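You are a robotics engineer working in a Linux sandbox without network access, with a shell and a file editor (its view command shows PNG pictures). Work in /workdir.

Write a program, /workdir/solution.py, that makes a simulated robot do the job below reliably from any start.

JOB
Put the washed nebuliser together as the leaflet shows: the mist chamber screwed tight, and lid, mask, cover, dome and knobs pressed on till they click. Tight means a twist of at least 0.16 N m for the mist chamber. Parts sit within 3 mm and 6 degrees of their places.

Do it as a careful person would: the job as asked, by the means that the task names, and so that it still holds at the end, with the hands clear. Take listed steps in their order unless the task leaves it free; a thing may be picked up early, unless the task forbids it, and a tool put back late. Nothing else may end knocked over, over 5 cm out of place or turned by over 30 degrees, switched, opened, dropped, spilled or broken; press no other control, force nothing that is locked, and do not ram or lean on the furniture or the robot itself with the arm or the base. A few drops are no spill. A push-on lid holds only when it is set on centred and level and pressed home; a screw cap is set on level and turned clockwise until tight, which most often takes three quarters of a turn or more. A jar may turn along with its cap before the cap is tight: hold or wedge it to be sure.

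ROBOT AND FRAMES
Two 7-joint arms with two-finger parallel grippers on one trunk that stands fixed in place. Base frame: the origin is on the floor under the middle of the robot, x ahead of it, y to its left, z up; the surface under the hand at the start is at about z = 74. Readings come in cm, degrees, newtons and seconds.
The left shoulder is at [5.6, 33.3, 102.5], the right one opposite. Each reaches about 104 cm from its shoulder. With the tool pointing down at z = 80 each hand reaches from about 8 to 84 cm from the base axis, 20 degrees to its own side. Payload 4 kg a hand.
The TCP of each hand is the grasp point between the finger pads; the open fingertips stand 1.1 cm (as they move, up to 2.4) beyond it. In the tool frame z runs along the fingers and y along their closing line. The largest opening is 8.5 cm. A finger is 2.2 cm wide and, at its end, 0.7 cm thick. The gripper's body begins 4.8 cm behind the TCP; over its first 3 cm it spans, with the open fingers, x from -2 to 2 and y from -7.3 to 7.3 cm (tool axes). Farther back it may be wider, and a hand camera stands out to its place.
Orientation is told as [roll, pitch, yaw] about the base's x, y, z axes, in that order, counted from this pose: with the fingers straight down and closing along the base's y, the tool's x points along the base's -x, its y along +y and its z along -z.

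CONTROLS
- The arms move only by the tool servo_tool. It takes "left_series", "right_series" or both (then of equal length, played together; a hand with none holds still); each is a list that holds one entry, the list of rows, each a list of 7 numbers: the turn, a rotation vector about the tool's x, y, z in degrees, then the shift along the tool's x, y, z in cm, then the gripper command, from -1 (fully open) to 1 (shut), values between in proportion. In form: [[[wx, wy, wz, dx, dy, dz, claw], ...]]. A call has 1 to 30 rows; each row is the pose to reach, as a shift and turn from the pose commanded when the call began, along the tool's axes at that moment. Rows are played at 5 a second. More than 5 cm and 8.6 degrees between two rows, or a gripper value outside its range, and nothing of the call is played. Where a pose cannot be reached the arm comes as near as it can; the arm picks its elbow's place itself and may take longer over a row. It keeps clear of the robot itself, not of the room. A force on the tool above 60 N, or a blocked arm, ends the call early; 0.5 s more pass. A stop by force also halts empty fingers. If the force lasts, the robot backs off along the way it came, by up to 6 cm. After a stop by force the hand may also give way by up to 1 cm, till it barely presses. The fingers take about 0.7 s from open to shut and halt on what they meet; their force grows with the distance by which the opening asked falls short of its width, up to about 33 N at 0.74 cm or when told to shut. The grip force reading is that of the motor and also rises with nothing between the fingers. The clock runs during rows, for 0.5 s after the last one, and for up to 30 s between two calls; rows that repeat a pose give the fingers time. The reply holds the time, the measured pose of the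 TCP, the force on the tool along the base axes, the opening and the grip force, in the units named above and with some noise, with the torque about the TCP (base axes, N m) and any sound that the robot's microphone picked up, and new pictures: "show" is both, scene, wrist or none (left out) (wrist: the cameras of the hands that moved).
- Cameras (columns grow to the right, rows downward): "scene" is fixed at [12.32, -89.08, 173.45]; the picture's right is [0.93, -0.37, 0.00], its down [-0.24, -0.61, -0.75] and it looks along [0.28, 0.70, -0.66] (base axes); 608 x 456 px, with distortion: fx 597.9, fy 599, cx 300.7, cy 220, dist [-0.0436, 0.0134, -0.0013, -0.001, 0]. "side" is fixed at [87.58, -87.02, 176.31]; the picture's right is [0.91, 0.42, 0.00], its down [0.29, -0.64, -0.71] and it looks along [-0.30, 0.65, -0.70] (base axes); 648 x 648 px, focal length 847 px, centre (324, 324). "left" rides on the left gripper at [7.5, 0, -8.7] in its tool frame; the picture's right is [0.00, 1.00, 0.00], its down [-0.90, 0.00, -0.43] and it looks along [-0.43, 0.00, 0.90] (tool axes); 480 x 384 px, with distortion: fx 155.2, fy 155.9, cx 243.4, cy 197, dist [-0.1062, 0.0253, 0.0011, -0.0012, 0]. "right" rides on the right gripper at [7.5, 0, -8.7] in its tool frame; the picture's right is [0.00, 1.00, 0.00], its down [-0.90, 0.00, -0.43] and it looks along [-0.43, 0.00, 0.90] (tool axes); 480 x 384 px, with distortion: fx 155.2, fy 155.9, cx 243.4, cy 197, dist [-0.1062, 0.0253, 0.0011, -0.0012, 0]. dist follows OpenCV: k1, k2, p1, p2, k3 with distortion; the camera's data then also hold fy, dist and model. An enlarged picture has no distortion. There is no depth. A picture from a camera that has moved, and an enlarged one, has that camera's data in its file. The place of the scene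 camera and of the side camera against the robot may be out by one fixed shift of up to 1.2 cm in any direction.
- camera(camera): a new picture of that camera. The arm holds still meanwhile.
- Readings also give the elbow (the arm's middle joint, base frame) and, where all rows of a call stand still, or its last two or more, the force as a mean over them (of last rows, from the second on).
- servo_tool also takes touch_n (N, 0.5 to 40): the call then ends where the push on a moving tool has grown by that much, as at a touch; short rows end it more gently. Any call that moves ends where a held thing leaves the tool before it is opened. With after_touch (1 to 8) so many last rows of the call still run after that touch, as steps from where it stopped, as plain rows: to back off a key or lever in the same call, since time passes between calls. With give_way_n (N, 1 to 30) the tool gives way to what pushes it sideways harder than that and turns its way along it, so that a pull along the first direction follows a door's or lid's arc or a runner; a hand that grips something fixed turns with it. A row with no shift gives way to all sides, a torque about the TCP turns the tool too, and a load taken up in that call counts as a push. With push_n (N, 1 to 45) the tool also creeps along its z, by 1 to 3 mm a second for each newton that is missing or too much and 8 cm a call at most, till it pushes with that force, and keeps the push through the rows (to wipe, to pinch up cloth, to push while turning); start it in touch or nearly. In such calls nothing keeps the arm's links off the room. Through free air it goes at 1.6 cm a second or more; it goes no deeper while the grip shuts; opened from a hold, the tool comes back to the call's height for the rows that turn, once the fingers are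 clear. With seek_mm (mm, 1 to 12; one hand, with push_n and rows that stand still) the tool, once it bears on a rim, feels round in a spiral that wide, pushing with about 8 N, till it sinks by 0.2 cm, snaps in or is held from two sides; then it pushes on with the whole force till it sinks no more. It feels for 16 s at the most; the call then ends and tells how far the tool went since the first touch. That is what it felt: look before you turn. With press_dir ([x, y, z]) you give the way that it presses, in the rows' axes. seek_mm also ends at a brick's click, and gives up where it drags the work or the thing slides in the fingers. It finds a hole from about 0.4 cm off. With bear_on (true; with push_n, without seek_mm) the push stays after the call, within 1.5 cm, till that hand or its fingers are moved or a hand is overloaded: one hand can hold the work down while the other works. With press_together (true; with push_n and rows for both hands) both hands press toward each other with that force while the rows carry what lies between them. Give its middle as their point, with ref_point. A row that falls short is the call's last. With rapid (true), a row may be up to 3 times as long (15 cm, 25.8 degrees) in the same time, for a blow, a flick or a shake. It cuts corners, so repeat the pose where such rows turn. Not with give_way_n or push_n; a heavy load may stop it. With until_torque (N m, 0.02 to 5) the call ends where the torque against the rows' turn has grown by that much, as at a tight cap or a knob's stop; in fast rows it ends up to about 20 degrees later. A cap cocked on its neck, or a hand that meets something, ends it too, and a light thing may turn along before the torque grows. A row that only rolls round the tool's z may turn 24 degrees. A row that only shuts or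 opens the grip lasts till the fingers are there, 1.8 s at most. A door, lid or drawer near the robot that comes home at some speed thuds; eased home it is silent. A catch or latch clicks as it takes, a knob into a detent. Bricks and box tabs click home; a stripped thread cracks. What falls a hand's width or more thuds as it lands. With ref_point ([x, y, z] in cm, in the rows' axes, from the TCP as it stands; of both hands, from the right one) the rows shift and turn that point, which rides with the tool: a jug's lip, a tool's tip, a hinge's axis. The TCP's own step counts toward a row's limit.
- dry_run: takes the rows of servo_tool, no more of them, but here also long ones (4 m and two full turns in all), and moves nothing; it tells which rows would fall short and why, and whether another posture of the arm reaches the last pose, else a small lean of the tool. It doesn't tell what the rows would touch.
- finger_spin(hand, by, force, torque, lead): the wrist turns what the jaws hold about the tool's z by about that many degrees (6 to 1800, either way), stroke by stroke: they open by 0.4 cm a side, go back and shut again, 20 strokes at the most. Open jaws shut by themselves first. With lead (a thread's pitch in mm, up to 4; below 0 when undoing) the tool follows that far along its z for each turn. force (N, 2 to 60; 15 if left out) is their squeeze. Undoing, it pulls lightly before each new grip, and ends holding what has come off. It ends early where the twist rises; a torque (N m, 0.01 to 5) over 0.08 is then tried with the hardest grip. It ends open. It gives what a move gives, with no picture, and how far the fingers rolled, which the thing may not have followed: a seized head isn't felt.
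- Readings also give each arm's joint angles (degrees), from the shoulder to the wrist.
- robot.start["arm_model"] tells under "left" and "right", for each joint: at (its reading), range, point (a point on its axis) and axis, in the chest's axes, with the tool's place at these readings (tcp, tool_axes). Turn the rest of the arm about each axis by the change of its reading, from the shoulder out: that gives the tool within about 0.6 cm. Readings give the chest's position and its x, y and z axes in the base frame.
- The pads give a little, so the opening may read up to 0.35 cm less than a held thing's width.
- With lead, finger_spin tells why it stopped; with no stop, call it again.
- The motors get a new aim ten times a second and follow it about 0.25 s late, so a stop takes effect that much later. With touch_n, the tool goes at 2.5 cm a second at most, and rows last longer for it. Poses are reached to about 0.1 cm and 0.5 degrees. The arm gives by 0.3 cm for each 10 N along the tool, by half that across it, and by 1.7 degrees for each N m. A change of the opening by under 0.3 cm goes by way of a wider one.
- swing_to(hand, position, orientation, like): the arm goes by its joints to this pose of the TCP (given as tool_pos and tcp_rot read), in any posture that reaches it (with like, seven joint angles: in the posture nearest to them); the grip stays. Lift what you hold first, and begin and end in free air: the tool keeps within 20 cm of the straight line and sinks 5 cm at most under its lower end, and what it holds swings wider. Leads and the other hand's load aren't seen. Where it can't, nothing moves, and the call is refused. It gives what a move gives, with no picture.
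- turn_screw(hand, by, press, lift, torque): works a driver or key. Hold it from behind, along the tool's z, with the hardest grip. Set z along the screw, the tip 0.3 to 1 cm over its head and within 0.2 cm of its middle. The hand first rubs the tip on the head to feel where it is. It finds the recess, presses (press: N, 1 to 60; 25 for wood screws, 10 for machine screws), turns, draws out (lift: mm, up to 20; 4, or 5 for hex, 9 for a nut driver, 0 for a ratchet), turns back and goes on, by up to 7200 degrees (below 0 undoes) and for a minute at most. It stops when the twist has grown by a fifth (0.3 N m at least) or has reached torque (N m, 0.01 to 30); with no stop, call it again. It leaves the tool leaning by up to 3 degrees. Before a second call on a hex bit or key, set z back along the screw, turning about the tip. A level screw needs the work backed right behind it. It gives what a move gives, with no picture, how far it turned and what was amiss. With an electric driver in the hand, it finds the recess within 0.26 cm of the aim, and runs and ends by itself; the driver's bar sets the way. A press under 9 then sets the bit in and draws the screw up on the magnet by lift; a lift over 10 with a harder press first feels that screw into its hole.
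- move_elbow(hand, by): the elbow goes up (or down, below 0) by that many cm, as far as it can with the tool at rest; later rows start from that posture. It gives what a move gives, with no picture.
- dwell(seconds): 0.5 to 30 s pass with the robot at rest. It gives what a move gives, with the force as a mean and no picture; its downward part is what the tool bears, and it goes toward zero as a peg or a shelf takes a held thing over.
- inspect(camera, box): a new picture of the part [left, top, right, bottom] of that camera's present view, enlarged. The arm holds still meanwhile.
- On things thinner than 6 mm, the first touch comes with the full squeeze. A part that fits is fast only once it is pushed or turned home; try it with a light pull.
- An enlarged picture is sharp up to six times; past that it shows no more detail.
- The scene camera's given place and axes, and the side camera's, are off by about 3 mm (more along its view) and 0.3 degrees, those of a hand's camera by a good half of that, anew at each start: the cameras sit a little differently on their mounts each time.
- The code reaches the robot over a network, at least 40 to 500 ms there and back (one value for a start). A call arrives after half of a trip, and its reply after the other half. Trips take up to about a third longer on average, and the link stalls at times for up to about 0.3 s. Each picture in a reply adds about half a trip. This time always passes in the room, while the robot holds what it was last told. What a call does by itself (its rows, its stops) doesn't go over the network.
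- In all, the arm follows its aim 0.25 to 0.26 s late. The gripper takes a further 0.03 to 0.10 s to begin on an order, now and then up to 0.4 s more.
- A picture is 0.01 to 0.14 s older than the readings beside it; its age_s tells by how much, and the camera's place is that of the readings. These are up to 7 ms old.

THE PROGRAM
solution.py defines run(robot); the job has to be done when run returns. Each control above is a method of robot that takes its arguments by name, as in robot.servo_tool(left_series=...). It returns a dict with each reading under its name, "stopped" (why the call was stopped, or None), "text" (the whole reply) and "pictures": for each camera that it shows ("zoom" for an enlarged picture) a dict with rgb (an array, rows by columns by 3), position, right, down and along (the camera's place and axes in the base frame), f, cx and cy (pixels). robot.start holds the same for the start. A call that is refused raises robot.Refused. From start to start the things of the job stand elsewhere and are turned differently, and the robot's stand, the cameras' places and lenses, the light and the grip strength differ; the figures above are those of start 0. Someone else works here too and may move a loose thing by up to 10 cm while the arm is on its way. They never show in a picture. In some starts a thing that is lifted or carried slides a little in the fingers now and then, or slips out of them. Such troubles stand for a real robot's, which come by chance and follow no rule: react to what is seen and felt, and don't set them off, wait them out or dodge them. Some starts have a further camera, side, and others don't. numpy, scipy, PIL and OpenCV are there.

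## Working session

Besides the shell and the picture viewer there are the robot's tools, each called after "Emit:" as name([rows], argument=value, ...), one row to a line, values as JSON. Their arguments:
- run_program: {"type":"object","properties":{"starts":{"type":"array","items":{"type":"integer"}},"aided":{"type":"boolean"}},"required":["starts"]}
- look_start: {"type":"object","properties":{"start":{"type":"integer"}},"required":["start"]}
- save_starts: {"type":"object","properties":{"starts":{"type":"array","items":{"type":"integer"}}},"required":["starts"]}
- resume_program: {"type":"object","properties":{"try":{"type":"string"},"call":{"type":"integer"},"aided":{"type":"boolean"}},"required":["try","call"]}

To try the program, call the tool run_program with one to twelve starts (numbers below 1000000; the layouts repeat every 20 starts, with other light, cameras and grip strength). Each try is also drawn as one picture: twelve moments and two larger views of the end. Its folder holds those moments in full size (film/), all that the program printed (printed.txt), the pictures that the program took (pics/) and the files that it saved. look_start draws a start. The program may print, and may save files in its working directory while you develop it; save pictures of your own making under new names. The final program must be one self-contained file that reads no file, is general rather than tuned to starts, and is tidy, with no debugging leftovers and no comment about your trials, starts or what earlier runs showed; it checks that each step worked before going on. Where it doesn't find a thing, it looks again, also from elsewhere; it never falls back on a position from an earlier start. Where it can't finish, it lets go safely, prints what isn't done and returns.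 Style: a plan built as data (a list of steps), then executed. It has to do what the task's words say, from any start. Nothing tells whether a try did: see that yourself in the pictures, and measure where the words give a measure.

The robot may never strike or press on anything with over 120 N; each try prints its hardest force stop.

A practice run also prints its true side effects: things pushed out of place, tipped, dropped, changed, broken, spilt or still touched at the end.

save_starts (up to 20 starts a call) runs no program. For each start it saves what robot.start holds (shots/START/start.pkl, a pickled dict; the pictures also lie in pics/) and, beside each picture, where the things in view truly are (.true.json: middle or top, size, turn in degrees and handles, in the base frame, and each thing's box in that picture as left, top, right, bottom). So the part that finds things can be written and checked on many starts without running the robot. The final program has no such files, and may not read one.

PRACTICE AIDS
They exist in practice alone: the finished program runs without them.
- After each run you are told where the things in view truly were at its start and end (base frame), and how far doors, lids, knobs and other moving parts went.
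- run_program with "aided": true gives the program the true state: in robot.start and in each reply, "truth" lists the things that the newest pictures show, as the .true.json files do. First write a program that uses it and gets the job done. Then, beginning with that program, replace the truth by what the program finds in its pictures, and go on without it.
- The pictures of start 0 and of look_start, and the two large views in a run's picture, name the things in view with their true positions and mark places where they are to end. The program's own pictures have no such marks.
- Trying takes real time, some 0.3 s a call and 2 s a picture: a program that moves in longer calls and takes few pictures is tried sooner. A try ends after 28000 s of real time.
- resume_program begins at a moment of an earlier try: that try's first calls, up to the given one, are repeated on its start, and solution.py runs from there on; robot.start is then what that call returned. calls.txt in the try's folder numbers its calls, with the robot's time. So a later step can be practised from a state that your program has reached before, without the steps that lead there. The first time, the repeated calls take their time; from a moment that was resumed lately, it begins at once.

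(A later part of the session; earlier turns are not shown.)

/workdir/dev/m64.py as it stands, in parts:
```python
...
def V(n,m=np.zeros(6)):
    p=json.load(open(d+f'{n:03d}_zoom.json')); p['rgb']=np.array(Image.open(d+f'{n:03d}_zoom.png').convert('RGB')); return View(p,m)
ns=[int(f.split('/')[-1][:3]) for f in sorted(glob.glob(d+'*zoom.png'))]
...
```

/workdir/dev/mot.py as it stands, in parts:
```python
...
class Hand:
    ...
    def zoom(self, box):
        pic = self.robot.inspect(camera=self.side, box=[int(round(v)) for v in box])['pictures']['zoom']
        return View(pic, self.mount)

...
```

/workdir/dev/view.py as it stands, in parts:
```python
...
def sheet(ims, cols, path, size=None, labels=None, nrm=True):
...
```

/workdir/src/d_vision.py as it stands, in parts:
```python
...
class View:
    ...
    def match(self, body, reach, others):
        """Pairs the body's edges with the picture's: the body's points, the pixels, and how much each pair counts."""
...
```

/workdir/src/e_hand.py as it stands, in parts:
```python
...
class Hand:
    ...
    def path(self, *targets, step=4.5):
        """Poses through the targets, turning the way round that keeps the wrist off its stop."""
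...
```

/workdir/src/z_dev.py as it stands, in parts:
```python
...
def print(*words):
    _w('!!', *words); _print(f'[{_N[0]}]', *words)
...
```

Emit:
run_program(starts=[64,62], aided=true)

```text
start 64: the program ran to its end; ended at 545 s after 341 calls; force stops 0; side effects: none; picture: runs/025_start64/film.png
truly, at the start (base frame, cm): nebuliser unit middle [54.0, -2.0, 78.6], turned -90.0 degrees; tank seal middle [48.4, 31.3, 74.7], turned 180.0 degrees; solution cup middle [40.8, -2.8, 75.8], turned 39.0 degrees; splash guard middle [66.3, 27.4, 75.6], turned 46.0 degrees; air duct middle [37.6, -12.5, 76.0], turned 133.0 degrees; air filter middle [50.5, -19.8, 75.0], turned -161.0 degrees; water float middle [48.5, -24.8, 75.2], turned -149.0 degrees; mist chamber middle [67.7, 17.7, 77.7], turned -127.0 degrees; chamber lid middle [67.7, -12.3, 75.7], turned -60.0 degrees; round face mask middle [45.0, 15.5, 76.7], turned 74.0 degrees; filter cover middle [58.0, -32.6, 75.2], turned -28.0 degrees; float dome middle [58.1, -21.2, 75.7], turned -55.0 degrees; control knob middle [35.2, -25.5, 74.9], turned -11.0 degrees; control knob middle [34.2, -2.4, 74.9], turned -119.0 degrees; battery pack middle [70.0, -52.0, 80.8], turned -90.0 degrees
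truly, at the end (base frame, cm): nebuliser unit middle [54.0, -2.0, 78.6], turned -90.0 degrees; tank seal middle [48.4, 31.3, 74.7], turned 180.0 degrees; solution cup middle [40.8, -2.8, 75.8], turned 39.0 degrees; splash guard middle [66.3, 27.4, 75.6], turned 46.0 degrees; air duct middle [37.6, -12.5, 76.0], turned 133.0 degrees; air filter middle [50.5, -19.8, 75.0], turned -161.0 degrees; water float middle [48.5, -24.8, 75.2], turned -149.0 degrees; mist chamber middle [54.8, 4.2, 85.6], turned 86.0 degrees; chamber lid middle [54.8, 4.2, 90.3], turned -60.0 degrees; round face mask middle [54.8, 4.2, 92.5], turned 150.0 degrees; filter cover middle [57.5, -10.4, 82.3], turned -26.0 degrees; float dome middle [53.6, -3.2, 82.7], turned -71.0 degrees; control knob middle [49.3, -5.6, 81.9], turned 6.0 degrees; control knob middle [34.2, -2.4, 74.9], turned -119.0 degrees; thumb nut middle [41.5, 50.0, 74.8], turned 90.0 degrees; thumb nut middle [41.5, 44.0, 74.8], turned 90.0 degrees
[26] face mask: it is not where it was seen
[38] The nebuliser is put together.

start 62: the program ran to its end; ended at 608 s after 335 calls; force stops 0; side effects: none; picture: runs/025_start62/film.png
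truly, at the start (base frame, cm): nebuliser unit middle [55.1, 0.4, 78.6], turned -80.0 degrees; tank seal middle [42.3, 19.6, 74.7], turned 32.0 degrees; solution cup middle [35.2, 9.1, 75.8], turned 21.0 degrees; splash guard middle [50.6, 31.1, 75.6], turned 21.0 degrees; air duct middle [69.1, 12.4, 76.0], turned 84.0 degrees; air filter middle [37.1, -24.0, 75.0], turned 24.0 degrees; water float middle [47.4, -25.4, 75.2], turned 108.0 degrees; mist chamber middle [52.3, 42.0, 77.7], turned -152.0 degrees; chamber lid middle [52.8, 18.8, 75.7], turned 141.0 degrees; round face mask middle [40.8, 30.8, 76.7], turned 97.0 degrees; filter cover middle [72.8, -23.4, 75.2], turned 167.0 degrees; float dome middle [47.5, -20.8, 75.7], turned -85.0 degrees; control knob middle [53.0, -22.1, 74.9], turned 141.0 degrees; control knob middle [41.4, 2.6, 74.9], turned 83.0 degrees; thumb nut middle [41.5, 49.0, 74.8], turned 90.0 degrees; clamp bar middle [57.0, 48.5, 74.6], turned -90.0 degrees
truly, at the end (base frame, cm): nebuliser unit middle [55.1, 0.4, 78.6], turned -80.0 degrees; tank seal middle [42.3, 19.6, 74.7], turned 32.0 degrees; solution cup middle [35.2, 9.1, 75.8], turned 21.0 degrees; splash guard middle [50.6, 31.1, 75.6], turned 21.0 degrees; air duct middle [69.1, 12.4, 76.0], turned 84.0 degrees; air filter middle [37.1, -24.0, 75.0], turned 24.0 degrees; water float middle [47.4, -25.5, 75.2], turned 108.0 degrees; mist chamber middle [54.8, 6.6, 85.6], turned 30.0 degrees; chamber lid middle [54.8, 6.6, 90.3], turned 49.0 degrees; round face mask middle [54.8, 6.6, 92.5], turned 70.0 degrees; filter cover middle [60.0, -7.3, 82.3], turned 122.0 degrees; float dome middle [54.9, -0.9, 82.7], turned -73.0 degrees; control knob middle [53.0, -22.1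, 74.9], turned 141.0 degrees; control knob middle [51.1, -4.0, 81.9], turned -74.0 degrees; thumb nut middle [41.5, 49.0, 74.8], turned 90.0 degrees; thumb nut middle [41.5, 55.0, 74.8], turned 90.0 degrees
truly, parts that move: monitor switch turns from -10 (shut) to 10 (open) degrees: -10 at the start, -10 to -10 on the way, -10 at the end
[35] The nebuliser is put together.
```

```bash
cd /workdir; cat > dev/x8.py <<'E'
import sys,re
on=False
for l in open(sys.argv[1]):
    l=l.rstrip()
    if 'EXPERIMENT' in l: on=True; part=l.split()[-1]; print('\n'+l); continue
    if re.match(r'#\[\d+\] check',l): on=False
    if not on: continue
    if 'TRUTH' in l:
        t=eval(l[9:]); print(' T',[(n.split()[-1],c[2],ti) for n,c,ti in t if n.split()[-1] in ((part,) if part not in('lid','mask') else ('lid','mask'))]); continue
    if l.startswith('   mean'): print('m',re.sub(r' +',' ',l[8:]),end='; '); continue
    m=re.match(r'[\d.]+ \w \w+ n=\d+ (.*?) ?-> \[(.*?)\] \[.*?\] F(\[.*?\]) w(\S+) J\[.*?\](.*)',l)
    if m:
        o=m.group(1).replace("'",'')
        print(o, 'z'+m.group(2).split()[-1], m.group(3) if o else '', m.group(5)[:30], end=' ')
    else: print(l)
E
python dev/x8.py runs/025_start64/log.txt
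```

```text
!! EXPERIMENT filter cover
 T [('cover', 82.3, 0)]
 z83.75   heard: pop {touch_n: 2} z83.72 [-0.1, -0.3, 0.7]  heard: snap stopped in row 4  {seconds: 1} z83.72 [0.6, -2.4, -0.3]  m [0.27, -2.6, 0.24];  z83.72   m [0.72, -2.56, -1.42];  z83.73   m [0.98, -2.72, -1.35];  z83.73   m [1.26, -2.42, -3.13];  z83.73   m [1.11, -2.55, -3.17];  z83.73   m [1.86, -2.23, -5.12];  z83.73   m [2.15, -1.58, -5.95];  z83.73   m [2.35, -1.71, -6.38];  z84.29   heard: pop m [-0.02, -1.8, 0.41];  T [('cover', 82.8, 0)]
{push_n: 3} z83.79 [-2.0, -1.7, 3.3]  heard: snap  T [('cover', 82.3, 0)]
{push_n: 6} z83.75 [-1.2, -3.8, 6.3]  {push_n: 9} z83.75 [-2.2, -3.0, 9.3]  {push_n: 12} z83.75 [-4.5, -4.8, 12.3]  {push_n: 15} z83.75 [-4.9, -4.8, 17.0]  {push_n: 20} z83.74 [-8.3, -5.2, 20.5]  {push_n: 25} z83.74 [-9.4, -6.2, 25.5]  {push_n: 2} z83.75 [-0.8, -3.7, 2.8]   T [('cover', 82.3, 0)]
 z83.64    z89.52   
!! EXPERIMENT float dome
 T [('dome', 82.7, 0)]
 z84.42   {touch_n: 2} z84.42 [-0.2, 0.9, 0.4]  stopped in row 2 (right hand) {seconds: 1} z84.42 [0.3, -0.8, 0.4]  m [-0.33, 0.2, -0.1];  z84.43   m [0.74, 0.27, -0.64];  z84.54   heard: pop m [-0.06, -0.35, 0.1];  T [('dome', 82.8, 0)]
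{push_n: 3} z84.43 [-0.6, -0.5, 3.0]  heard: snap  T [('dome', 82.7, 0)]
{push_n: 6} z84.43 [-1.5, -1.2, 6.4]  {push_n: 9} z84.43 [-1.6, -1.2, 8.3]  {push_n: 12} z84.43 [-3.4, -2.3, 12.0]  {push_n: 15} z84.43 [-3.9, -2.9, 15.9]  {push_n: 20} z84.43 [-5.7, -3.6, 20.4]  {push_n: 25} z84.43 [-6.8, -4.5, 25.4]  {push_n: 2} z84.43 [-0.3, -0.7, 0.8]   T [('dome', 82.7, 0)]
 z84.3    z90.51   
!! EXPERIMENT control knob
 T [('knob', 81.9, 0)]
 z83.68   {touch_n: 2} z83.68 [0.8, -1.3, -0.7]  stopped in row 3 (right hand) {seconds: 1} z83.68 [0.2, 0.1, 0.2]  m [0.2, -0.15, 0.01];  z83.68   m [-0.12, -0.17, 0.01];  z83.68   m [-0.17, 0.66, -2.37];  z83.68   m [0.56, 0.51, -4.97];  z83.68   m [-0.05, 0.1, -6.01];  z84.02   heard: pop m [-0.18, 0.04, -0.43];  T [('knob', 82.2, 0)]
{push_n: 3} z83.7 [0.9, 0.2, 3.6]  heard: snap  T [('knob', 81.9, 0)]
{push_n: 6} z83.69 [-0.4, -0.6, 6.9]  {push_n: 9} z83.69 [-1.3, -0.5, 9.9]  {push_n: 12} z83.69 [-2.7, -1.7, 12.6]  {push_n: 15} z83.69 [-3.2, -2.4, 15.9]  {push_n: 20} z83.69 [-3.4, -3.3, 18.4]  {push_n: 25} z83.61 [-4.7, -5.0, 24.4]  {push_n: 2} z83.61 [2.3, 2.2, 2.9]   T [('knob', 81.9, 0)]
 z83.59    z88.91   
!! EXPERIMENT chamber lid
 T [('lid', 90.3, 0)]
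 z92.69   {touch_n: 2} z92.69 [-1.6, 0.1, 0.8]  stopped in row 4 (right hand) {seconds: 1} z92.69 [0.1, 0.1, 0.2]  m [-0.36, 0.22, 0.04];  z92.69   m [-0.24, 0.14, -0.24];  z92.69   m [0.25, 0.31, -1.97];  z92.69   m [0.13, 0.29, -3.96];  z92.69   m [-0.25, 0.37, -5.45];  z92.69   m [0.11, 0.12, -7.63];  z92.69   m [-0.07, 0.0, -8.5];  z93.14   heard: pop m [0.2, 0.1, -0.05];  T [('lid', 90.7, 1)]
{push_n: 3} z92.77 [-0.2, -1.1, 3.2]  {push_n: 6} z92.76 [0.6, -0.9, 6.0]  {push_n: 9} z92.75 [0.2, -0.9, 8.6]  {push_n: 12} z92.75 [-1.2, -1.1, 11.3]  {push_n: 15} z92.67 [-3.2, -2.9, 15.7]  heard: snap  T [('lid', 90.3, 0)]
{push_n: 20} z92.67 [-5.0, -4.0, 20.3]  {push_n: 25} z92.6 [-4.8, -4.6, 24.8]  {push_n: 2} z92.6 [1.9, 1.4, 0.8]   T [('lid', 90.3, 0)]
!! SIDE
 z92.6   m [0.42, 0.72, 2.68] [0.07, -0.05, 0.0];  z92.6   m [0.12, 0.37, 2.57] [0.08, -0.07, -0.05];  z92.6   m [-2.27, -0.97, 2.91] [0.04, 0.0, -0.02];  z92.6   m [-2.27, -0.8, 3.06] [0.03, 0.03, -0.02];  z92.6   m [-4.26, -2.67, 3.62] [0.0, 0.04, -0.02];  z92.6   m [-4.33, -2.67, 3.93] [0.01, 0.05, -0.03];  z92.6   m [-3.81, -2.49, 3.7] [0.03, 0.07, -0.03];  z92.6   m [-6.36, -3.39, 4.7] [0.0, 0.07, -0.07];  z92.6    T [('lid', 90.3, 0)]
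{push_n: 12} z92.6 [-0.2, 0.2, 13.2]  {push_n: 20} z92.59 [-3.1, -1.4, 19.2]  {push_n: 2} z92.6 [1.3, 2.7, 1.4]   T [('lid', 90.3, 0)]
 z92.6   m [2.08, 2.68, 0.98] [0.15, -0.13, -0.01];  z92.6   m [0.8, 2.29, 2.34] [0.1, -0.05, -0.03];  z92.6   m [0.84, 2.85, 2.64] [0.1, -0.05, -0.04];  z92.6   m [0.87, 2.66, 2.56] [0.13, -0.04, -0.07];  z92.61   m [-0.36, 3.29, 2.69] [0.04, -0.06, -0.08];  z92.61   m [1.29, 4.49, 2.31] [0.09, -0.05, -0.08];  z92.61   m [0.34, 5.27, 0.81] [0.06, -0.12, -0.11];  z92.61   m [0.67, 5.27, 0.93] [0.09, -0.12, -0.09];  z92.61    T [('lid', 90.3, 0)]
{push_n: 12} z92.6 [0.2, 1.1, 11.7]  {push_n: 20} z92.6 [-2.5, -1.9, 19.6]  {push_n: 2} z92.6 [1.8, 1.5, 2.1]   T [('lid', 90.3, 0)]
 z92.51    z98.44   
!! EXPERIMENT face mask
 T [('lid', 90.3, 0), ('mask', 92.5, 0)]
 z95.47   {touch_n: 2} z95.47 [0.6, 0.4, 0.4]  stopped in row 3 (left hand): {seconds: 1} z95.47 [0.3, -0.3, 0.2]  m [0.09, 0.16, -0.17];  z95.47   m [0.41, -0.12, -0.26];  z95.5   m [0.38, -0.05, -3.08];  z95.67   heard: pop m [-0.34, 0.23, -0.12];  T [('lid', 90.3, 0), ('mask', 92.7, 0)]
{push_n: 3} z95.5 [-2.4, 1.1, 1.8]  heard: snap  T [('lid', 90.3, 0), ('mask', 92.5, 0)]
{push_n: 6} z95.5 [-0.3, 0.9, 5.0]  {push_n: 9} z95.5 [-0.5, 0.4, 8.2]  {push_n: 12} z95.5 [-2.3, 1.7, 12.0]  {push_n: 15} z95.5 [-2.2, 1.3, 13.4]  {push_n: 20} z95.49 [-4.9, 3.0, 20.0]  {push_n: 25} z95.1 [-4.2, 1.5, 21.7]  {push_n: 2} z95.1 [2.1, -1.8, 2.1]   T [('lid', 90.3, 0), ('mask', 92.5, 0)]
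!! SIDE
 z95.09   m [1.02, -0.44, 4.06] [-0.06, -0.06, 0.03];  z95.09   m [0.84, -0.44, 4.34] [-0.03, -0.06, 0.03];  z95.09   m [-0.8, 0.49, 4.62] [-0.04, 0.0, 0.05];  z95.09   m [-0.64, 0.31, 4.64] [-0.02, -0.03, 0.0];  z95.09   m [-0.6, 0.72, 4.68] [0.02, -0.01, 0.04];  z95.1   m [-2.55, 1.78, 4.95] [0.01, 0.03, 0.04];  z95.09   m [-2.52, 1.47, 5.15] [0.02, -0.02, 0.02];  z95.1   m [-5.22, 3.1, 6.05] [0.03, 0.0, 0.05];  z95.09    T [('lid', 90.3, 0), ('mask', 92.5, 0)]
{push_n: 12} z95.09 [-1.1, 0.4, 11.5]  {push_n: 20} z95.08 [-2.7, 1.1, 19.7]  {push_n: 2} z95.09 [1.9, -1.1, 3.6]   T [('lid', 90.3, 0), ('mask', 92.5, 0)]
 z95.09   m [1.03, -0.7, 2.6] [-0.02, -0.09, 0.07];  z95.09   m [3.09, -0.79, 1.06] [-0.03, -0.08, 0.08];  z95.09   m [3.82, -0.7, 0.63] [0.01, -0.11, 0.03];  z95.09   m [2.75, 0.58, 1.33] [0.0, -0.07, 0.04];  z95.09   m [2.62, 0.92, 1.44] [0.02, -0.1, 0.03];  z95.09   m [2.72, 1.69, 2.73] [0.03, -0.04, 0.05];  z95.09   m [2.84, 1.55, 2.79] [0.03, -0.03, -0.01];  z95.09   m [4.0, 2.81, 1.7] [0.03, -0.04, 0.02];  z95.11    T [('lid', 90.3, 0), ('mask', 92.5, 0)]
{push_n: 12} z95.11 [-2.3, 0.9, 12.2]  {push_n: 20} z95.09 [-2.9, 3.3, 21.0]  {push_n: 2} z95.09 [2.3, -1.5, 1.8]   T [('lid', 90.3, 0), ('mask', 92.5, 0)]
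 z94.96    z100.52   
```

```bash
cd /workdir; python dev/x8.py runs/025_start62/log.txt | grep -v "^ z9.*\] \[" | cut -c1-700; grep -A3 "TRUTH" runs/025_start64/log.txt | head -8 | cut -c1-250
```

```text
!! EXPERIMENT filter cover
 T [('cover', 82.3, 0)]
 z83.67   {touch_n: 2} z83.67 [0.5, -1.2, 0.1]  stopped in row 4 (right hand) {seconds: 1} z83.67 [0.5, -0.4, 0.1]  m [0.26, -0.67, -0.02];  z83.67   m [1.04, -1.66, -2.1];  z83.67   m [1.34, -2.02, -2.38];  z83.67   m [2.13, -1.93, -3.78];  z84.23   heard: pop m [0.96, -0.84, -4.22];  T [('cover', 82.7, 0)]
{push_n: 3} z83.66 [-1.0, -0.9, 3.4]  heard: snap  T [('cover', 82.3, 0)]
{push_n: 6} z83.66 [-1.7, -0.6, 5.5]  {push_n: 9} z83.66 [-2.9, -1.2, 8.2]  {push_n: 12} z83.66 [-4.3, -3.4, 11.2]  {push_n: 15} z83.66 [-5.4, -3.1, 14.6]  {push_n: 20} z83.63 [-6.6, -3.6, 18.8]  {push_n: 25} z83.24 [-6.4, -3.8, 22.3]  {push_n: 2} z83.24 [2.8, 0.8, 0.8]   T [('cover', 82.3, 0)]
 z83.14    z89.07   
!! EXPERIMENT float dome
 T [('dome', 82.7, 0)]
 z84.4   {touch_n: 2} z84.4 [0.1, 0.9, 0.0]  stopped in row 3 (right hand) {seconds: 1} z84.4 [-0.8, 0.1, 0.7]  m [-0.12, -0.26, 0.12];  z84.4   m [0.05, 0.15, -0.18];  z84.4   m [0.59, 0.55, -0.34];  z84.55   heard: pop m [-0.19, -0.19, -0.26];  T [('dome', 82.8, 0)]
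{push_n: 3} z84.38 [-0.4, -1.2, 2.7]  heard: snap  T [('dome', 82.7, 0)]
{push_n: 6} z84.38 [-1.8, -1.6, 4.3]  {push_n: 9} z84.38 [-1.4, -2.1, 7.3]  {push_n: 12} z84.38 [-3.8, -2.6, 11.2]  {push_n: 15} z84.38 [-5.8, -3.5, 16.0]  {push_n: 20} z84.38 [-5.7, -4.3, 19.6]  {push_n: 25} z84.38 [-8.1, -5.5, 25.7]  {push_n: 2} z84.37 [-1.9, -2.1, 2.4]   T [('dome', 82.7, 0)]
 z84.29    z90.35   
!! EXPERIMENT control knob
 T [('knob', 81.9, 0)]
 z83.84   {touch_n: 2} z83.83 [0.4, 1.4, 0.4]  stopped in row 3 (right hand) {seconds: 1} z83.83 [-0.1, 3.3, -0.6]  m [-0.62, 2.14, 0.08];  z83.83   m [-0.77, 2.3, -0.1];  z83.83   m [-0.35, 2.71, -1.7];  z83.83   m [0.02, 2.88, -2.99];  z83.83   m [0.26, 3.28, -3.46];  z83.83   m [0.37, 2.88, -3.13];  z83.84   m [0.68, 3.38, -4.74];  z83.84   m [1.33, 4.11, -6.93];  z83.84   m [1.26, 3.81, -6.65];  z84.36   heard: pop m [0.04, 0.68, -0.03];  T [('knob', 82.4, 0)]
{push_n: 3} z83.86 [-1.5, 0.1, 3.6]  heard: snap  T [('knob', 81.9, 0)]
{push_n: 6} z83.86 [-0.6, -0.6, 6.1]  {push_n: 9} z83.85 [-3.7, -1.4, 8.7]  {push_n: 12} z83.85 [-3.0, -2.5, 10.6]  {push_n: 15} z83.85 [-4.5, -2.2, 14.0]  {push_n: 20} z83.84 [-5.4, -3.3, 19.8]  {push_n: 25} z83.61 [-6.1, -5.0, 24.8]  {push_n: 2} z83.6 [1.4, 1.6, 2.1]   T [('knob', 81.9, 0)]
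 z83.49    z88.81   
!! EXPERIMENT chamber lid
 T [('lid', 90.3, 0)]
 z92.59   {touch_n: 2} z92.59 [-0.9, -0.3, 0.6]  stopped in row 3 (left hand): {seconds: 1} z92.59 [-0.3, 0.8, -0.3]  m [-0.34, -0.13, -0.11];  z92.59   m [0.15, -0.1, -0.08];  z92.59   m [0.2, -0.27, -1.91];  z92.59   m [0.11, -0.3, -5.03];  z92.59   m [-0.2, -0.48, -5.7];  z92.59   m [0.05, -0.4, -8.37];  z92.59   m [-0.03, -0.4, -8.49];  z93.04   heard: pop m [-0.01, 0.0, -0.36];  T [('lid', 90.7, 1)]
{push_n: 3} z92.69 [-0.8, 0.0, 3.4]  {push_n: 6} z92.67 [-0.9, -0.2, 6.2]  {push_n: 9} z92.66 [-2.2, 0.6, 9.0]  {push_n: 12} z92.65 [-1.6, 1.2, 12.4]  {push_n: 15} z92.57 [-3.0, 2.0, 15.4]  heard: snap  T [('lid', 90.3, 0)]
{push_n: 20} z92.57 [-5.3, 3.2, 20.7]  {push_n: 25} z92.56 [-5.3, 3.0, 23.7]  {push_n: 2} z92.56 [0.8, 1.2, 1.2]   T [('lid', 90.3, 0)]
!! SIDE
{push_n: 12} z92.55 [-2.3, 1.9, 12.9]  {push_n: 20} z92.55 [-5.0, 2.7, 19.8]  {push_n: 2} z92.55 [0.1, 0.5, 2.1]   T [('lid', 90.3, 0)]
{push_n: 12} z92.54 [-3.0, 0.9, 12.1]  {push_n: 20} z92.54 [-5.0, 2.2, 19.6]  {push_n: 2} z92.54 [0.3, -0.7, 2.8]   T [('lid', 90.3, 0)]
 z92.45    z98.35   
!! EXPERIMENT face mask
 T [('lid', 90.3, 0), ('mask', 92.5, 0)]
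 z95.59   {touch_n: 2} z95.59 [0.3, 0.2, 0.5]  stopped in row 3 (left hand): {seconds: 1} z95.59 [0.5, 3.4, 0.1]  m [0.91, 2.51, -0.01];  z95.6   m [1.02, 2.33, -1.48];  z95.6   m [1.64, 2.21, -1.43];  z95.6   m [2.02, 1.88, -3.05];  z95.6   m [1.68, 1.95, -3.0];  z95.6   m [0.43, 2.31, -6.24];  z96.18   heard: pop m [-0.51, 2.92, -0.38];  T [('lid', 90.3, 0), ('mask', 93.1, 1)]
{push_n: 3} z95.68 [-0.6, 0.4, 2.7]  {push_n: 6} z95.61 [-0.2, 3.7, 5.0]  heard: snap  T [('lid', 90.3, 0), ('mask', 92.5, 0)]
{push_n: 9} z95.61 [-1.7, 5.0, 9.2]  {push_n: 12} z95.61 [-1.4, 5.3, 11.5]  {push_n: 15} z95.61 [-3.2, 5.1, 14.4]  {push_n: 20} z95.61 [-4.3, 6.8, 19.6]  {push_n: 25} z95.18 [-2.9, 4.2, 22.0]  {push_n: 2} z95.16 [2.7, 2.6, 1.7]   T [('lid', 90.3, 0), ('mask', 92.5, 0)]
!! SIDE
{push_n: 12} z95.15 [0.1, 3.3, 10.5]  {push_n: 20} z95.1 [-2.3, 5.0, 19.5]  {push_n: 2} z95.1 [2.3, 2.2, 2.5]   T [('lid', 90.3, 0), ('mask', 92.5, 0)]
{push_n: 12} z95.12 [0.2, 4.1, 11.4]  {push_n: 20} z95.1 [-3.4, 4.8, 20.4]  {push_n: 2} z95.1 [1.2, 1.5, 2.8]   T [('lid', 90.3, 0), ('mask', 92.5, 0)]
 z95.09    z100.62   
!! TRUTH [('filter cover', [57.6, -10.4, 82.3], 0)]
108.3 r servo n=2  -> [57.65, -10.25, 83.75] [0.3, 0.3, -150.4] F[-0.1, -1.6, 0.4] w4.59 J[27, 45, 6, 78, -5, 56, 9] heard: pop
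109.7 r servo n=6 {'touch_n': 2} -> [57.67, -10.35, 83.72] [0.3, 0.3, -150.4] F[-0.1, -0.3, 0.7] w4.59 J[27, 45, 6, 78, -5, 56, 9] heard: snap stopped in row 4 (right hand): TOUCH
111.2 r dwell n=0 {'seconds': 1} -> [57.68, -10.35, 83.72] [0.3, 0.3, -150.6] F[0.6, -2.4, -0.3] w4.59 J[27, 45, 6, 78, -5, 56, 9]
--
!! TRUTH [('filter cover', [57.5, -10.3, 82.8], 0)]
122.8 r servo n=6 {'push_n': 3} -> [57.62, -10.34, 83.79] [0.3, 0.3, -150.4] F[-2.0, -1.7, 3.3] w4.59 J[27, 45, 6, 78, -5, 56, 9] heard: snap
!! TRUTH [('filter cover', [57.5, -10.4, 82.3], 0)]
```

```bash
cd /workdir; grep -h -o "heard: [a-z, ;]*" runs/*/log.txt | sed 's/ stopped.*//; s/ seek.*//' | sort | uniq -c | sort -rn | head -20; grep -h "hold face" -A14 runs/02[013]*/log.txt | grep -E "touch|press|seek|hold" | cut -c1-250 | grep -E "^#|snap" | head -60
```

```text
    228 heard: snap
     29 heard: thud
     19 heard: pop
      2 heard: thud, thud
#[82] hold face mask (0.74, array([-0.06, -0.02,  0.  ]), 0.3) (0.76, array([-0.09, -0.02,  0.04]), 0.2) 
869.0 l servo n=17 {'touch_n': 3} -> [52.85, -0.79, 95.51] [0.0, 0.1, 150.2] F[0.7, -0.5, -2.0] w5.75 J[32, 41, -8, 64, 5, 75, -9] heard: snap stopped in row 17 (left hand): TOUCH
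#    touch 3 [-0.02  0.02 -0.  ]
#    press 12 [-0.    0.   -0.01] snap
#[63] hold face mask (0.65, array([ 0.02, -0.13, -0.01]), 0.6) (0.61, array([ 0.11, -0.07, -0.18]), 1.1) 
#    touch 3 [0.08 0.02 2.02]
608.6 l servo n=18 {'touch_n': 7} -> [49.19, 6.84, 95.53] [0.1, 0.4, 150.2] F[0.2, -0.8, -0.6] w5.74 J[22, 32, -15, 82, 8, 67, -8] heard: snap stopped in row 18 (left hand): TOUCH
#    touch 7 [ 0.05 -0.03  0.04]
#    press 12 [ 0.04 -0.05  0.03] snap
#[76] hold face mask (0.77, array([ 0.03,  0.04, -0.  ]), 0.5) (0.77, array([-0.03,  0.04,  0.02]), 0.9) 
731.2 l servo n=17 {'touch_n': 3} -> [50.76, -14.6, 95.6] [0.0, -0.1, 135.1] F[-0.1, 0.4, 0.3] w5.68 J[49, 54, 7, 38, -5, 89, 0] heard: snap stopped in row 16 (left hand): TOUCH
#    touch 3 [-0.   -0.06  0.04]
#    press 12 [-0.01 -0.05  0.04] snap
#[68] hold face mask (0.75, array([-0.07, -0.02, -0.02]), 0.3) (0.78, array([-0.09, -0.02,  0.01]), 0.4) 
#    touch 3 [-0.   -0.02  2.07]
744.2 l servo n=18 {'touch_n': 7} -> [42.2, -17.8, 95.6] [0.1, 0.0, 119.9] F[-0.3, -0.5, 1.0] w5.77 J[61, 48, 16, 50, -12, 83, 12] heard: snap stopped in row 18 (left hand): TOUCH
#    touch 7 [-0.01  0.01  0.05]
#    press 12 [ 0.01 -0.    0.03] snap
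#[67] hold face mask (0.74, array([-0.03, -0.01,  0.03]), 0.1) (0.75, array([-0.04, -0.01,  0.05]), 0.1) 
#    touch 3 [ 0.03 -0.    1.94]
659.1 l servo n=18 {'touch_n': 7} -> [48.12, -13.27, 95.57] [0.0, 0.0, 134.4] F[0.5, 0.6, 0.4] w5.75 J[52, 48, 13, 49, -10, 83, 3] heard: snap stopped in row 18 (left hand): TOUCH
#    touch 7 [-0.04  0.04 -0.01]
#    press 12 [-0.03  0.02 -0.04] snap
#[63] hold face mask (0.71, array([-0.  , -0.02, -0.07]), 0.7) (0.73, array([ 0.01, -0.02, -0.08]), 0.7) 
693.7 l servo n=16 {'touch_n': 3} -> [36.16, 1.15, 95.6] [-0.1, 0.0, 134.8] F[0.2, 0.2, -0.3] w5.75 J[43, 23, -4, 95, 2, 62, -3] heard: snap stopped in row 16 (left hand): TOUCH
#    touch 3 [0.03 0.05 0.08]
#    press 12 [ 0.14 -0.01 -0.06] snap
#[71] hold face mask (0.75, array([-0.02,  0.02,  0.09]), 0.4) (0.76, array([-0.04,  0.02,  0.11]), 0.4) 
#    touch 3 [-0.01  0.05  1.88]
784.6 l servo n=17 {'touch_n': 7} -> [55.02, 6.66, 95.63] [0.0, 0.1, 149.9] F[-0.6, 1.0, 0.6] w5.73 J[24, 38, -7, 70, 5, 73, -1] heard: snap stopped in row 17 (left hand): TOUCH
#    touch 7 [ 0.    0.05 -0.09]
#    press 12 [ 0.06 -0.   -0.07] snap
#[71] hold face mask (0.74, array([-0.02, -0.04,  0.05]), 0.2) (0.74, array([-0.02, -0.05,  0.06]), 0.3) 
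751.2 l servo n=17 {'touch_n': 3} -> [48.79, 1.8, 95.66] [-0.2, -0.3, 149.9] F[-1.3, 1.4, -1.8] w5.7 J[32, 34, -7, 76, 4, 70, -9] heard: snap stopped in row 15 (left hand): TOUCH
#    touch 3 [-0.02  0.03 -0.03]
#    press 12 [ 0.02 -0.02 -0.04] snap
#[71] hold face mask (0.74, array([-0.02,  0.1 ,  0.01]), 0.3) (0.75, array([-0.06,  0.1 ,  0.04]), 0.3) 
#    touch 3 [-0.08  0.01  1.98]
#    touch 7 [0.06 0.01 2.03]
937.6 l servo n=6 {'push_n': 9, 'seek_mm': 2} -> [49.98, 0.79, 95.63] [-0.3, 1.6, 150.0] F[-0.8, -0.1, -0.4] w5.77 J[55, 37, 33, 76, -20, 72, 9] the left tool went since the first touch: [-0.21, -0.03, -2.0] heard: snap stopped in row 6 (left hand): 
#    seek [-0.11 -0.07  0.02]
#[72] hold face mask (0.73, array([-0.04,  0.02,  0.02]), 0.2) (0.74, array([-0.07,  0.02,  0.05]), 0.3) 
#    touch 3 [ 0.03 -0.08  1.53]
#    touch 7 [-0.02 -0.01 -0.44]
#    press 12 [-0.07  0.01 -0.54] snap
#[63] hold face mask (0.75, array([-0.  , -0.01,  0.08]), 0.1) (0.75, array([-0.03, -0.01,  0.09]), 0.3) 
543.2 l servo n=17 {'touch_n': 3} -> [54.91, 4.18, 95.62] [0.2, 0.1, 150.0] F[0.4, -1.0, -1.6] w5.7 J[31, 39, 1, 67, -1, 74, 0] heard: snap stopped in row 17 (left hand): TOUCH
#    touch 3 [-0.07  0.04 -0.03]
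#    press 12 [-0.03 -0.01 -0.04] snap
```

```bash
cd /workdir; f=$(grep -l "touch 7 \[-0.02 -0.01 -0.44\]" runs/*/log.txt); echo $f; grep -A22 "\[72\] hold face" $f | cut -c1-250
```

```text
runs/023_start61/log.txt
#[72] hold face mask (0.73, array([-0.04,  0.02,  0.02]), 0.2) (0.74, array([-0.07,  0.02,  0.05]), 0.3) 
#[73] base 0.91 [ 0.06 -0.03  0.  ]
695.4 l servo n=3  -> [44.58, 3.33, 98.89] [0.0, 0.1, 135.0] F[-0.3, -0.4, 0.5] w5.7 J[46, 27, 14, 83, -7, 71, 14]
696.7 l servo n=3  -> [44.74, 3.41, 98.15] [0.0, 0.1, 135.0] F[-0.3, -0.4, 0.2] w5.67 J[46, 27, 14, 83, -7, 70, 14]
697.9 l servo n=3  -> [44.76, 3.42, 98.26] [0.0, 0.1, 135.0] F[0.9, 0.5, -0.3] w5.67 J[46, 27, 14, 83, -7, 70, 14]
699.2 l servo n=3  -> [44.65, 3.31, 98.24] [0.0, 0.1, 135.0] F[0.7, -0.1, -0.8] w5.67 J[46, 27, 14, 83, -7, 70, 14]
700.5 l servo n=3  -> [44.66, 3.4, 98.26] [0.0, 0.1, 135.0] F[0.0, 0.7, -0.6] w5.67 J[46, 27, 14, 84, -7, 70, 14]
703.0 l servo n=17 {'touch_n': 3} -> [44.7, 3.33, 97.06] [0.0, 0.1, 135.0] F[-0.3, -0.3, 0.1] w5.67 J[46, 28, 14, 85, -7, 68, 14] stopped in row 9 (left hand): TOUCH
#    touch 3 [ 0.03 -0.08  1.53]
704.2 l servo n=3  -> [44.7, 3.43, 97.15] [0.0, 0.1, 135.0] F[-0.3, -0.5, 0.1] w5.67 J[46, 28, 14, 85, -7, 68, 14]
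707.9 l servo n=15 {'touch_n': 7} -> [44.65, 3.4, 95.09] [0.0, 0.1, 135.0] F[-1.1, -0.1, 2.1] w5.67 J[46, 29, 13, 87, -7, 65, 14]
#    touch 7 [-0.02 -0.01 -0.44]
709.8 l servo n=6 {'push_n': 12} -> [44.6, 3.42, 94.99] [0.0, 0.1, 135.0] F[-1.5, 1.7, 10.5] w5.67 J[46, 29, 13, 87, -7, 65, 14] heard: snap
#    press 12 [-0.07  0.01 -0.54] snap
711.6 l servo n=6 {'push_n': 2} -> [44.6, 3.42, 95.0] [0.0, 0.1, 135.0] F[-0.6, 0.8, 2.5] w5.66 J[46, 29, 13, 87, -7, 65, 14]
712.9 l servo n=2  -> [44.59, 3.42, 94.89] [0.0, 0.1, 135.0] F[-1.0, 0.8, -1.5] w6.71 J[46, 29, 13, 87, -7, 65, 14]
714.5 l servo n=5  -> [44.63, 3.46, 100.43] [0.0, 0.2, 135.0] F[0.4, -0.2, 0.1] w6.71 J[46, 26, 13, 81, -6, 74, 13]
#[74] check 0.82 [-0.07  0.04 -0.08] 0.2
717.6 l servo n=8  -> [43.8, 4.84, 101.0] [0.0, 0.1, 90.1] F[0.0, -0.7, 0.0] w6.71 J[38, 24, 3, 83, -1, 73, 54]
#[75] unit 0.87 [-0.04 -0.    0.  ]
#[76] check 0.89 [ 0.06  0.06 -0.1 ] 0.2
#[77] check 0.93 [-0.02  0.02 -0.14] 0.8
#[78] check 0.92 [-0.05  0.03  0.07] 0.6
```

```bash
cd /workdir; cat runs/022_start61/printed.txt; sed -n 195,262p runs/022_start61/calls.txt | awk '{printf "%s:%s:%s  ",$1,$2,substr($4,1,5)}'; ls runs/022_start61/pics/*.png | sed 's/.*\///; s/_zoom.png//' | tr '\n' ' '
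```

```text
tank seal: it did not go in
tank seal: it did not go in
solution cup: it is not where it was seen
The nebuliser is put together.
195:366.7:servo  196:368.6:servo  197:370.1:servo  198:371.5:servo  199:373.6:servo  200:375.1:servo  201:378.0:servo  202:378.2:inspe  203:379.5:servo  204:381.7:servo  205:383.0:servo  206:384.4:servo  207:385.6:servo  208:386.9:servo  209:388.4:servo  210:388.5:inspe  211:392.0:servo  212:392.2:inspe  213:393.1:inspe  214:394.8:servo  215:396.0:servo  216:399.1:servo  217:400.9:servo  218:402.8:servo  219:404.1:servo  220:405.7:servo  221:405.9:inspe  222:410.2:servo  223:413.9:servo  224:418.0:servo  225:418.2:inspe  226:419.5:servo  227:421.0:servo  228:422.3:servo  229:423.6:servo  230:425.1:servo  231:425.2:inspe  232:429.8:servo  233:430.0:inspe  234:431.2:inspe  235:433.1:servo  236:434.4:servo  237:435.7:servo  238:437.5:servo  239:438.8:servo  240:440.6:servo  241:457.9:servo  242:474.8:servo  243:476.6:servo  244:479.1:servo  245:479.3:inspe  246:486.8:servo  247:486.9:inspe  248:488.0:inspe  249:489.9:servo  250:491.1:servo  251:492.8:servo  252:494.1:servo  253:495.8:servo  254:513.1:servo  255:530.0:servo  256:531.8:servo  257:536.9:servo  258:537.0:inspe  259:541.9:servo  260:546.5:servo  261:548.4:servo  262:550.2:servo  000_left.png 000_right.png 000_scene.png 000_side.png 007 010 012 015 017 020 023 026 028 031 034 036 039 043 046 048 052 057 060 061 072 078 082 095 101 103 104 114 118 122 125 126 139 143 148 150 151 164 167 173 176 177 190 193 199 202 203 217 220 226 236 244 246 247 256 260 267 269 270 282 285 286 297 308 314 317 318 330 335 339 341 344 348 351 352 364 367 373 383 389 391 392 405 409 414 416 417 428 431 436 438 439 449 452 458 460 461 472 474 475 476 477 478 479 480 
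```

```bash
cd /workdir; cat > dev/cp.py <<'E'
import sys,glob; sys.path.insert(0,'/workdir/dev')
from view import *
d='/workdir/runs/'+sys.argv[1]; a,b=int(sys.argv[2]),int(sys.argv[3]); w=int(sys.argv[4]) if len(sys.argv)>4 else 480
calls=[int(l.split()[0]) for l in open(d+'/calls.txt') if 'inspect' in l]
fs=sorted(glob.glob(d+'/pics/*zoom.png'))
sel=[(c,f) for c,f in zip(calls,fs) if a<=c<=b]
sheet([np.array(Image.open(f).convert('RGB')) for c,f in sel],1920//w,'/workdir/v/a.png',size=(w,w*4//5),labels=[f'call {c} pic {f.split("/")[-1][:3]}' for c,f in sel])
E
python dev/cp.py 022_start61 225 290; sed -n 262,300p runs/022_start61/calls.txt | awk '{printf "%s:%s:%s  ",$1,$2,substr($4,1,5)}'
```

```text
262:550.2:servo  263:551.6:servo  264:553.5:servo  265:559.1:servo  266:562.7:servo  267:566.8:servo  268:567.0:inspe  269:568.3:servo  270:569.8:servo  271:571.0:servo  272:573.0:servo  273:573.2:inspe  274:577.0:servo  275:578.3:servo  276:578.5:inspe  277:579.7:inspe  278:581.3:servo  279:582.6:servo  280:583.9:servo  281:585.2:servo  282:587.0:servo  283:588.3:servo  284:590.8:servo  285:592.6:servo  286:594.5:servo  287:595.8:servo  288:597.4:servo  289:597.6:inspe  290:602.0:servo  291:605.3:servo  292:608.4:servo  293:608.6:inspe  294:610.9:servo  295:612.2:servo  296:615.3:servo  297:615.5:inspe  298:620.3:servo  299:620.5:inspe  300:625.0:servo  
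```

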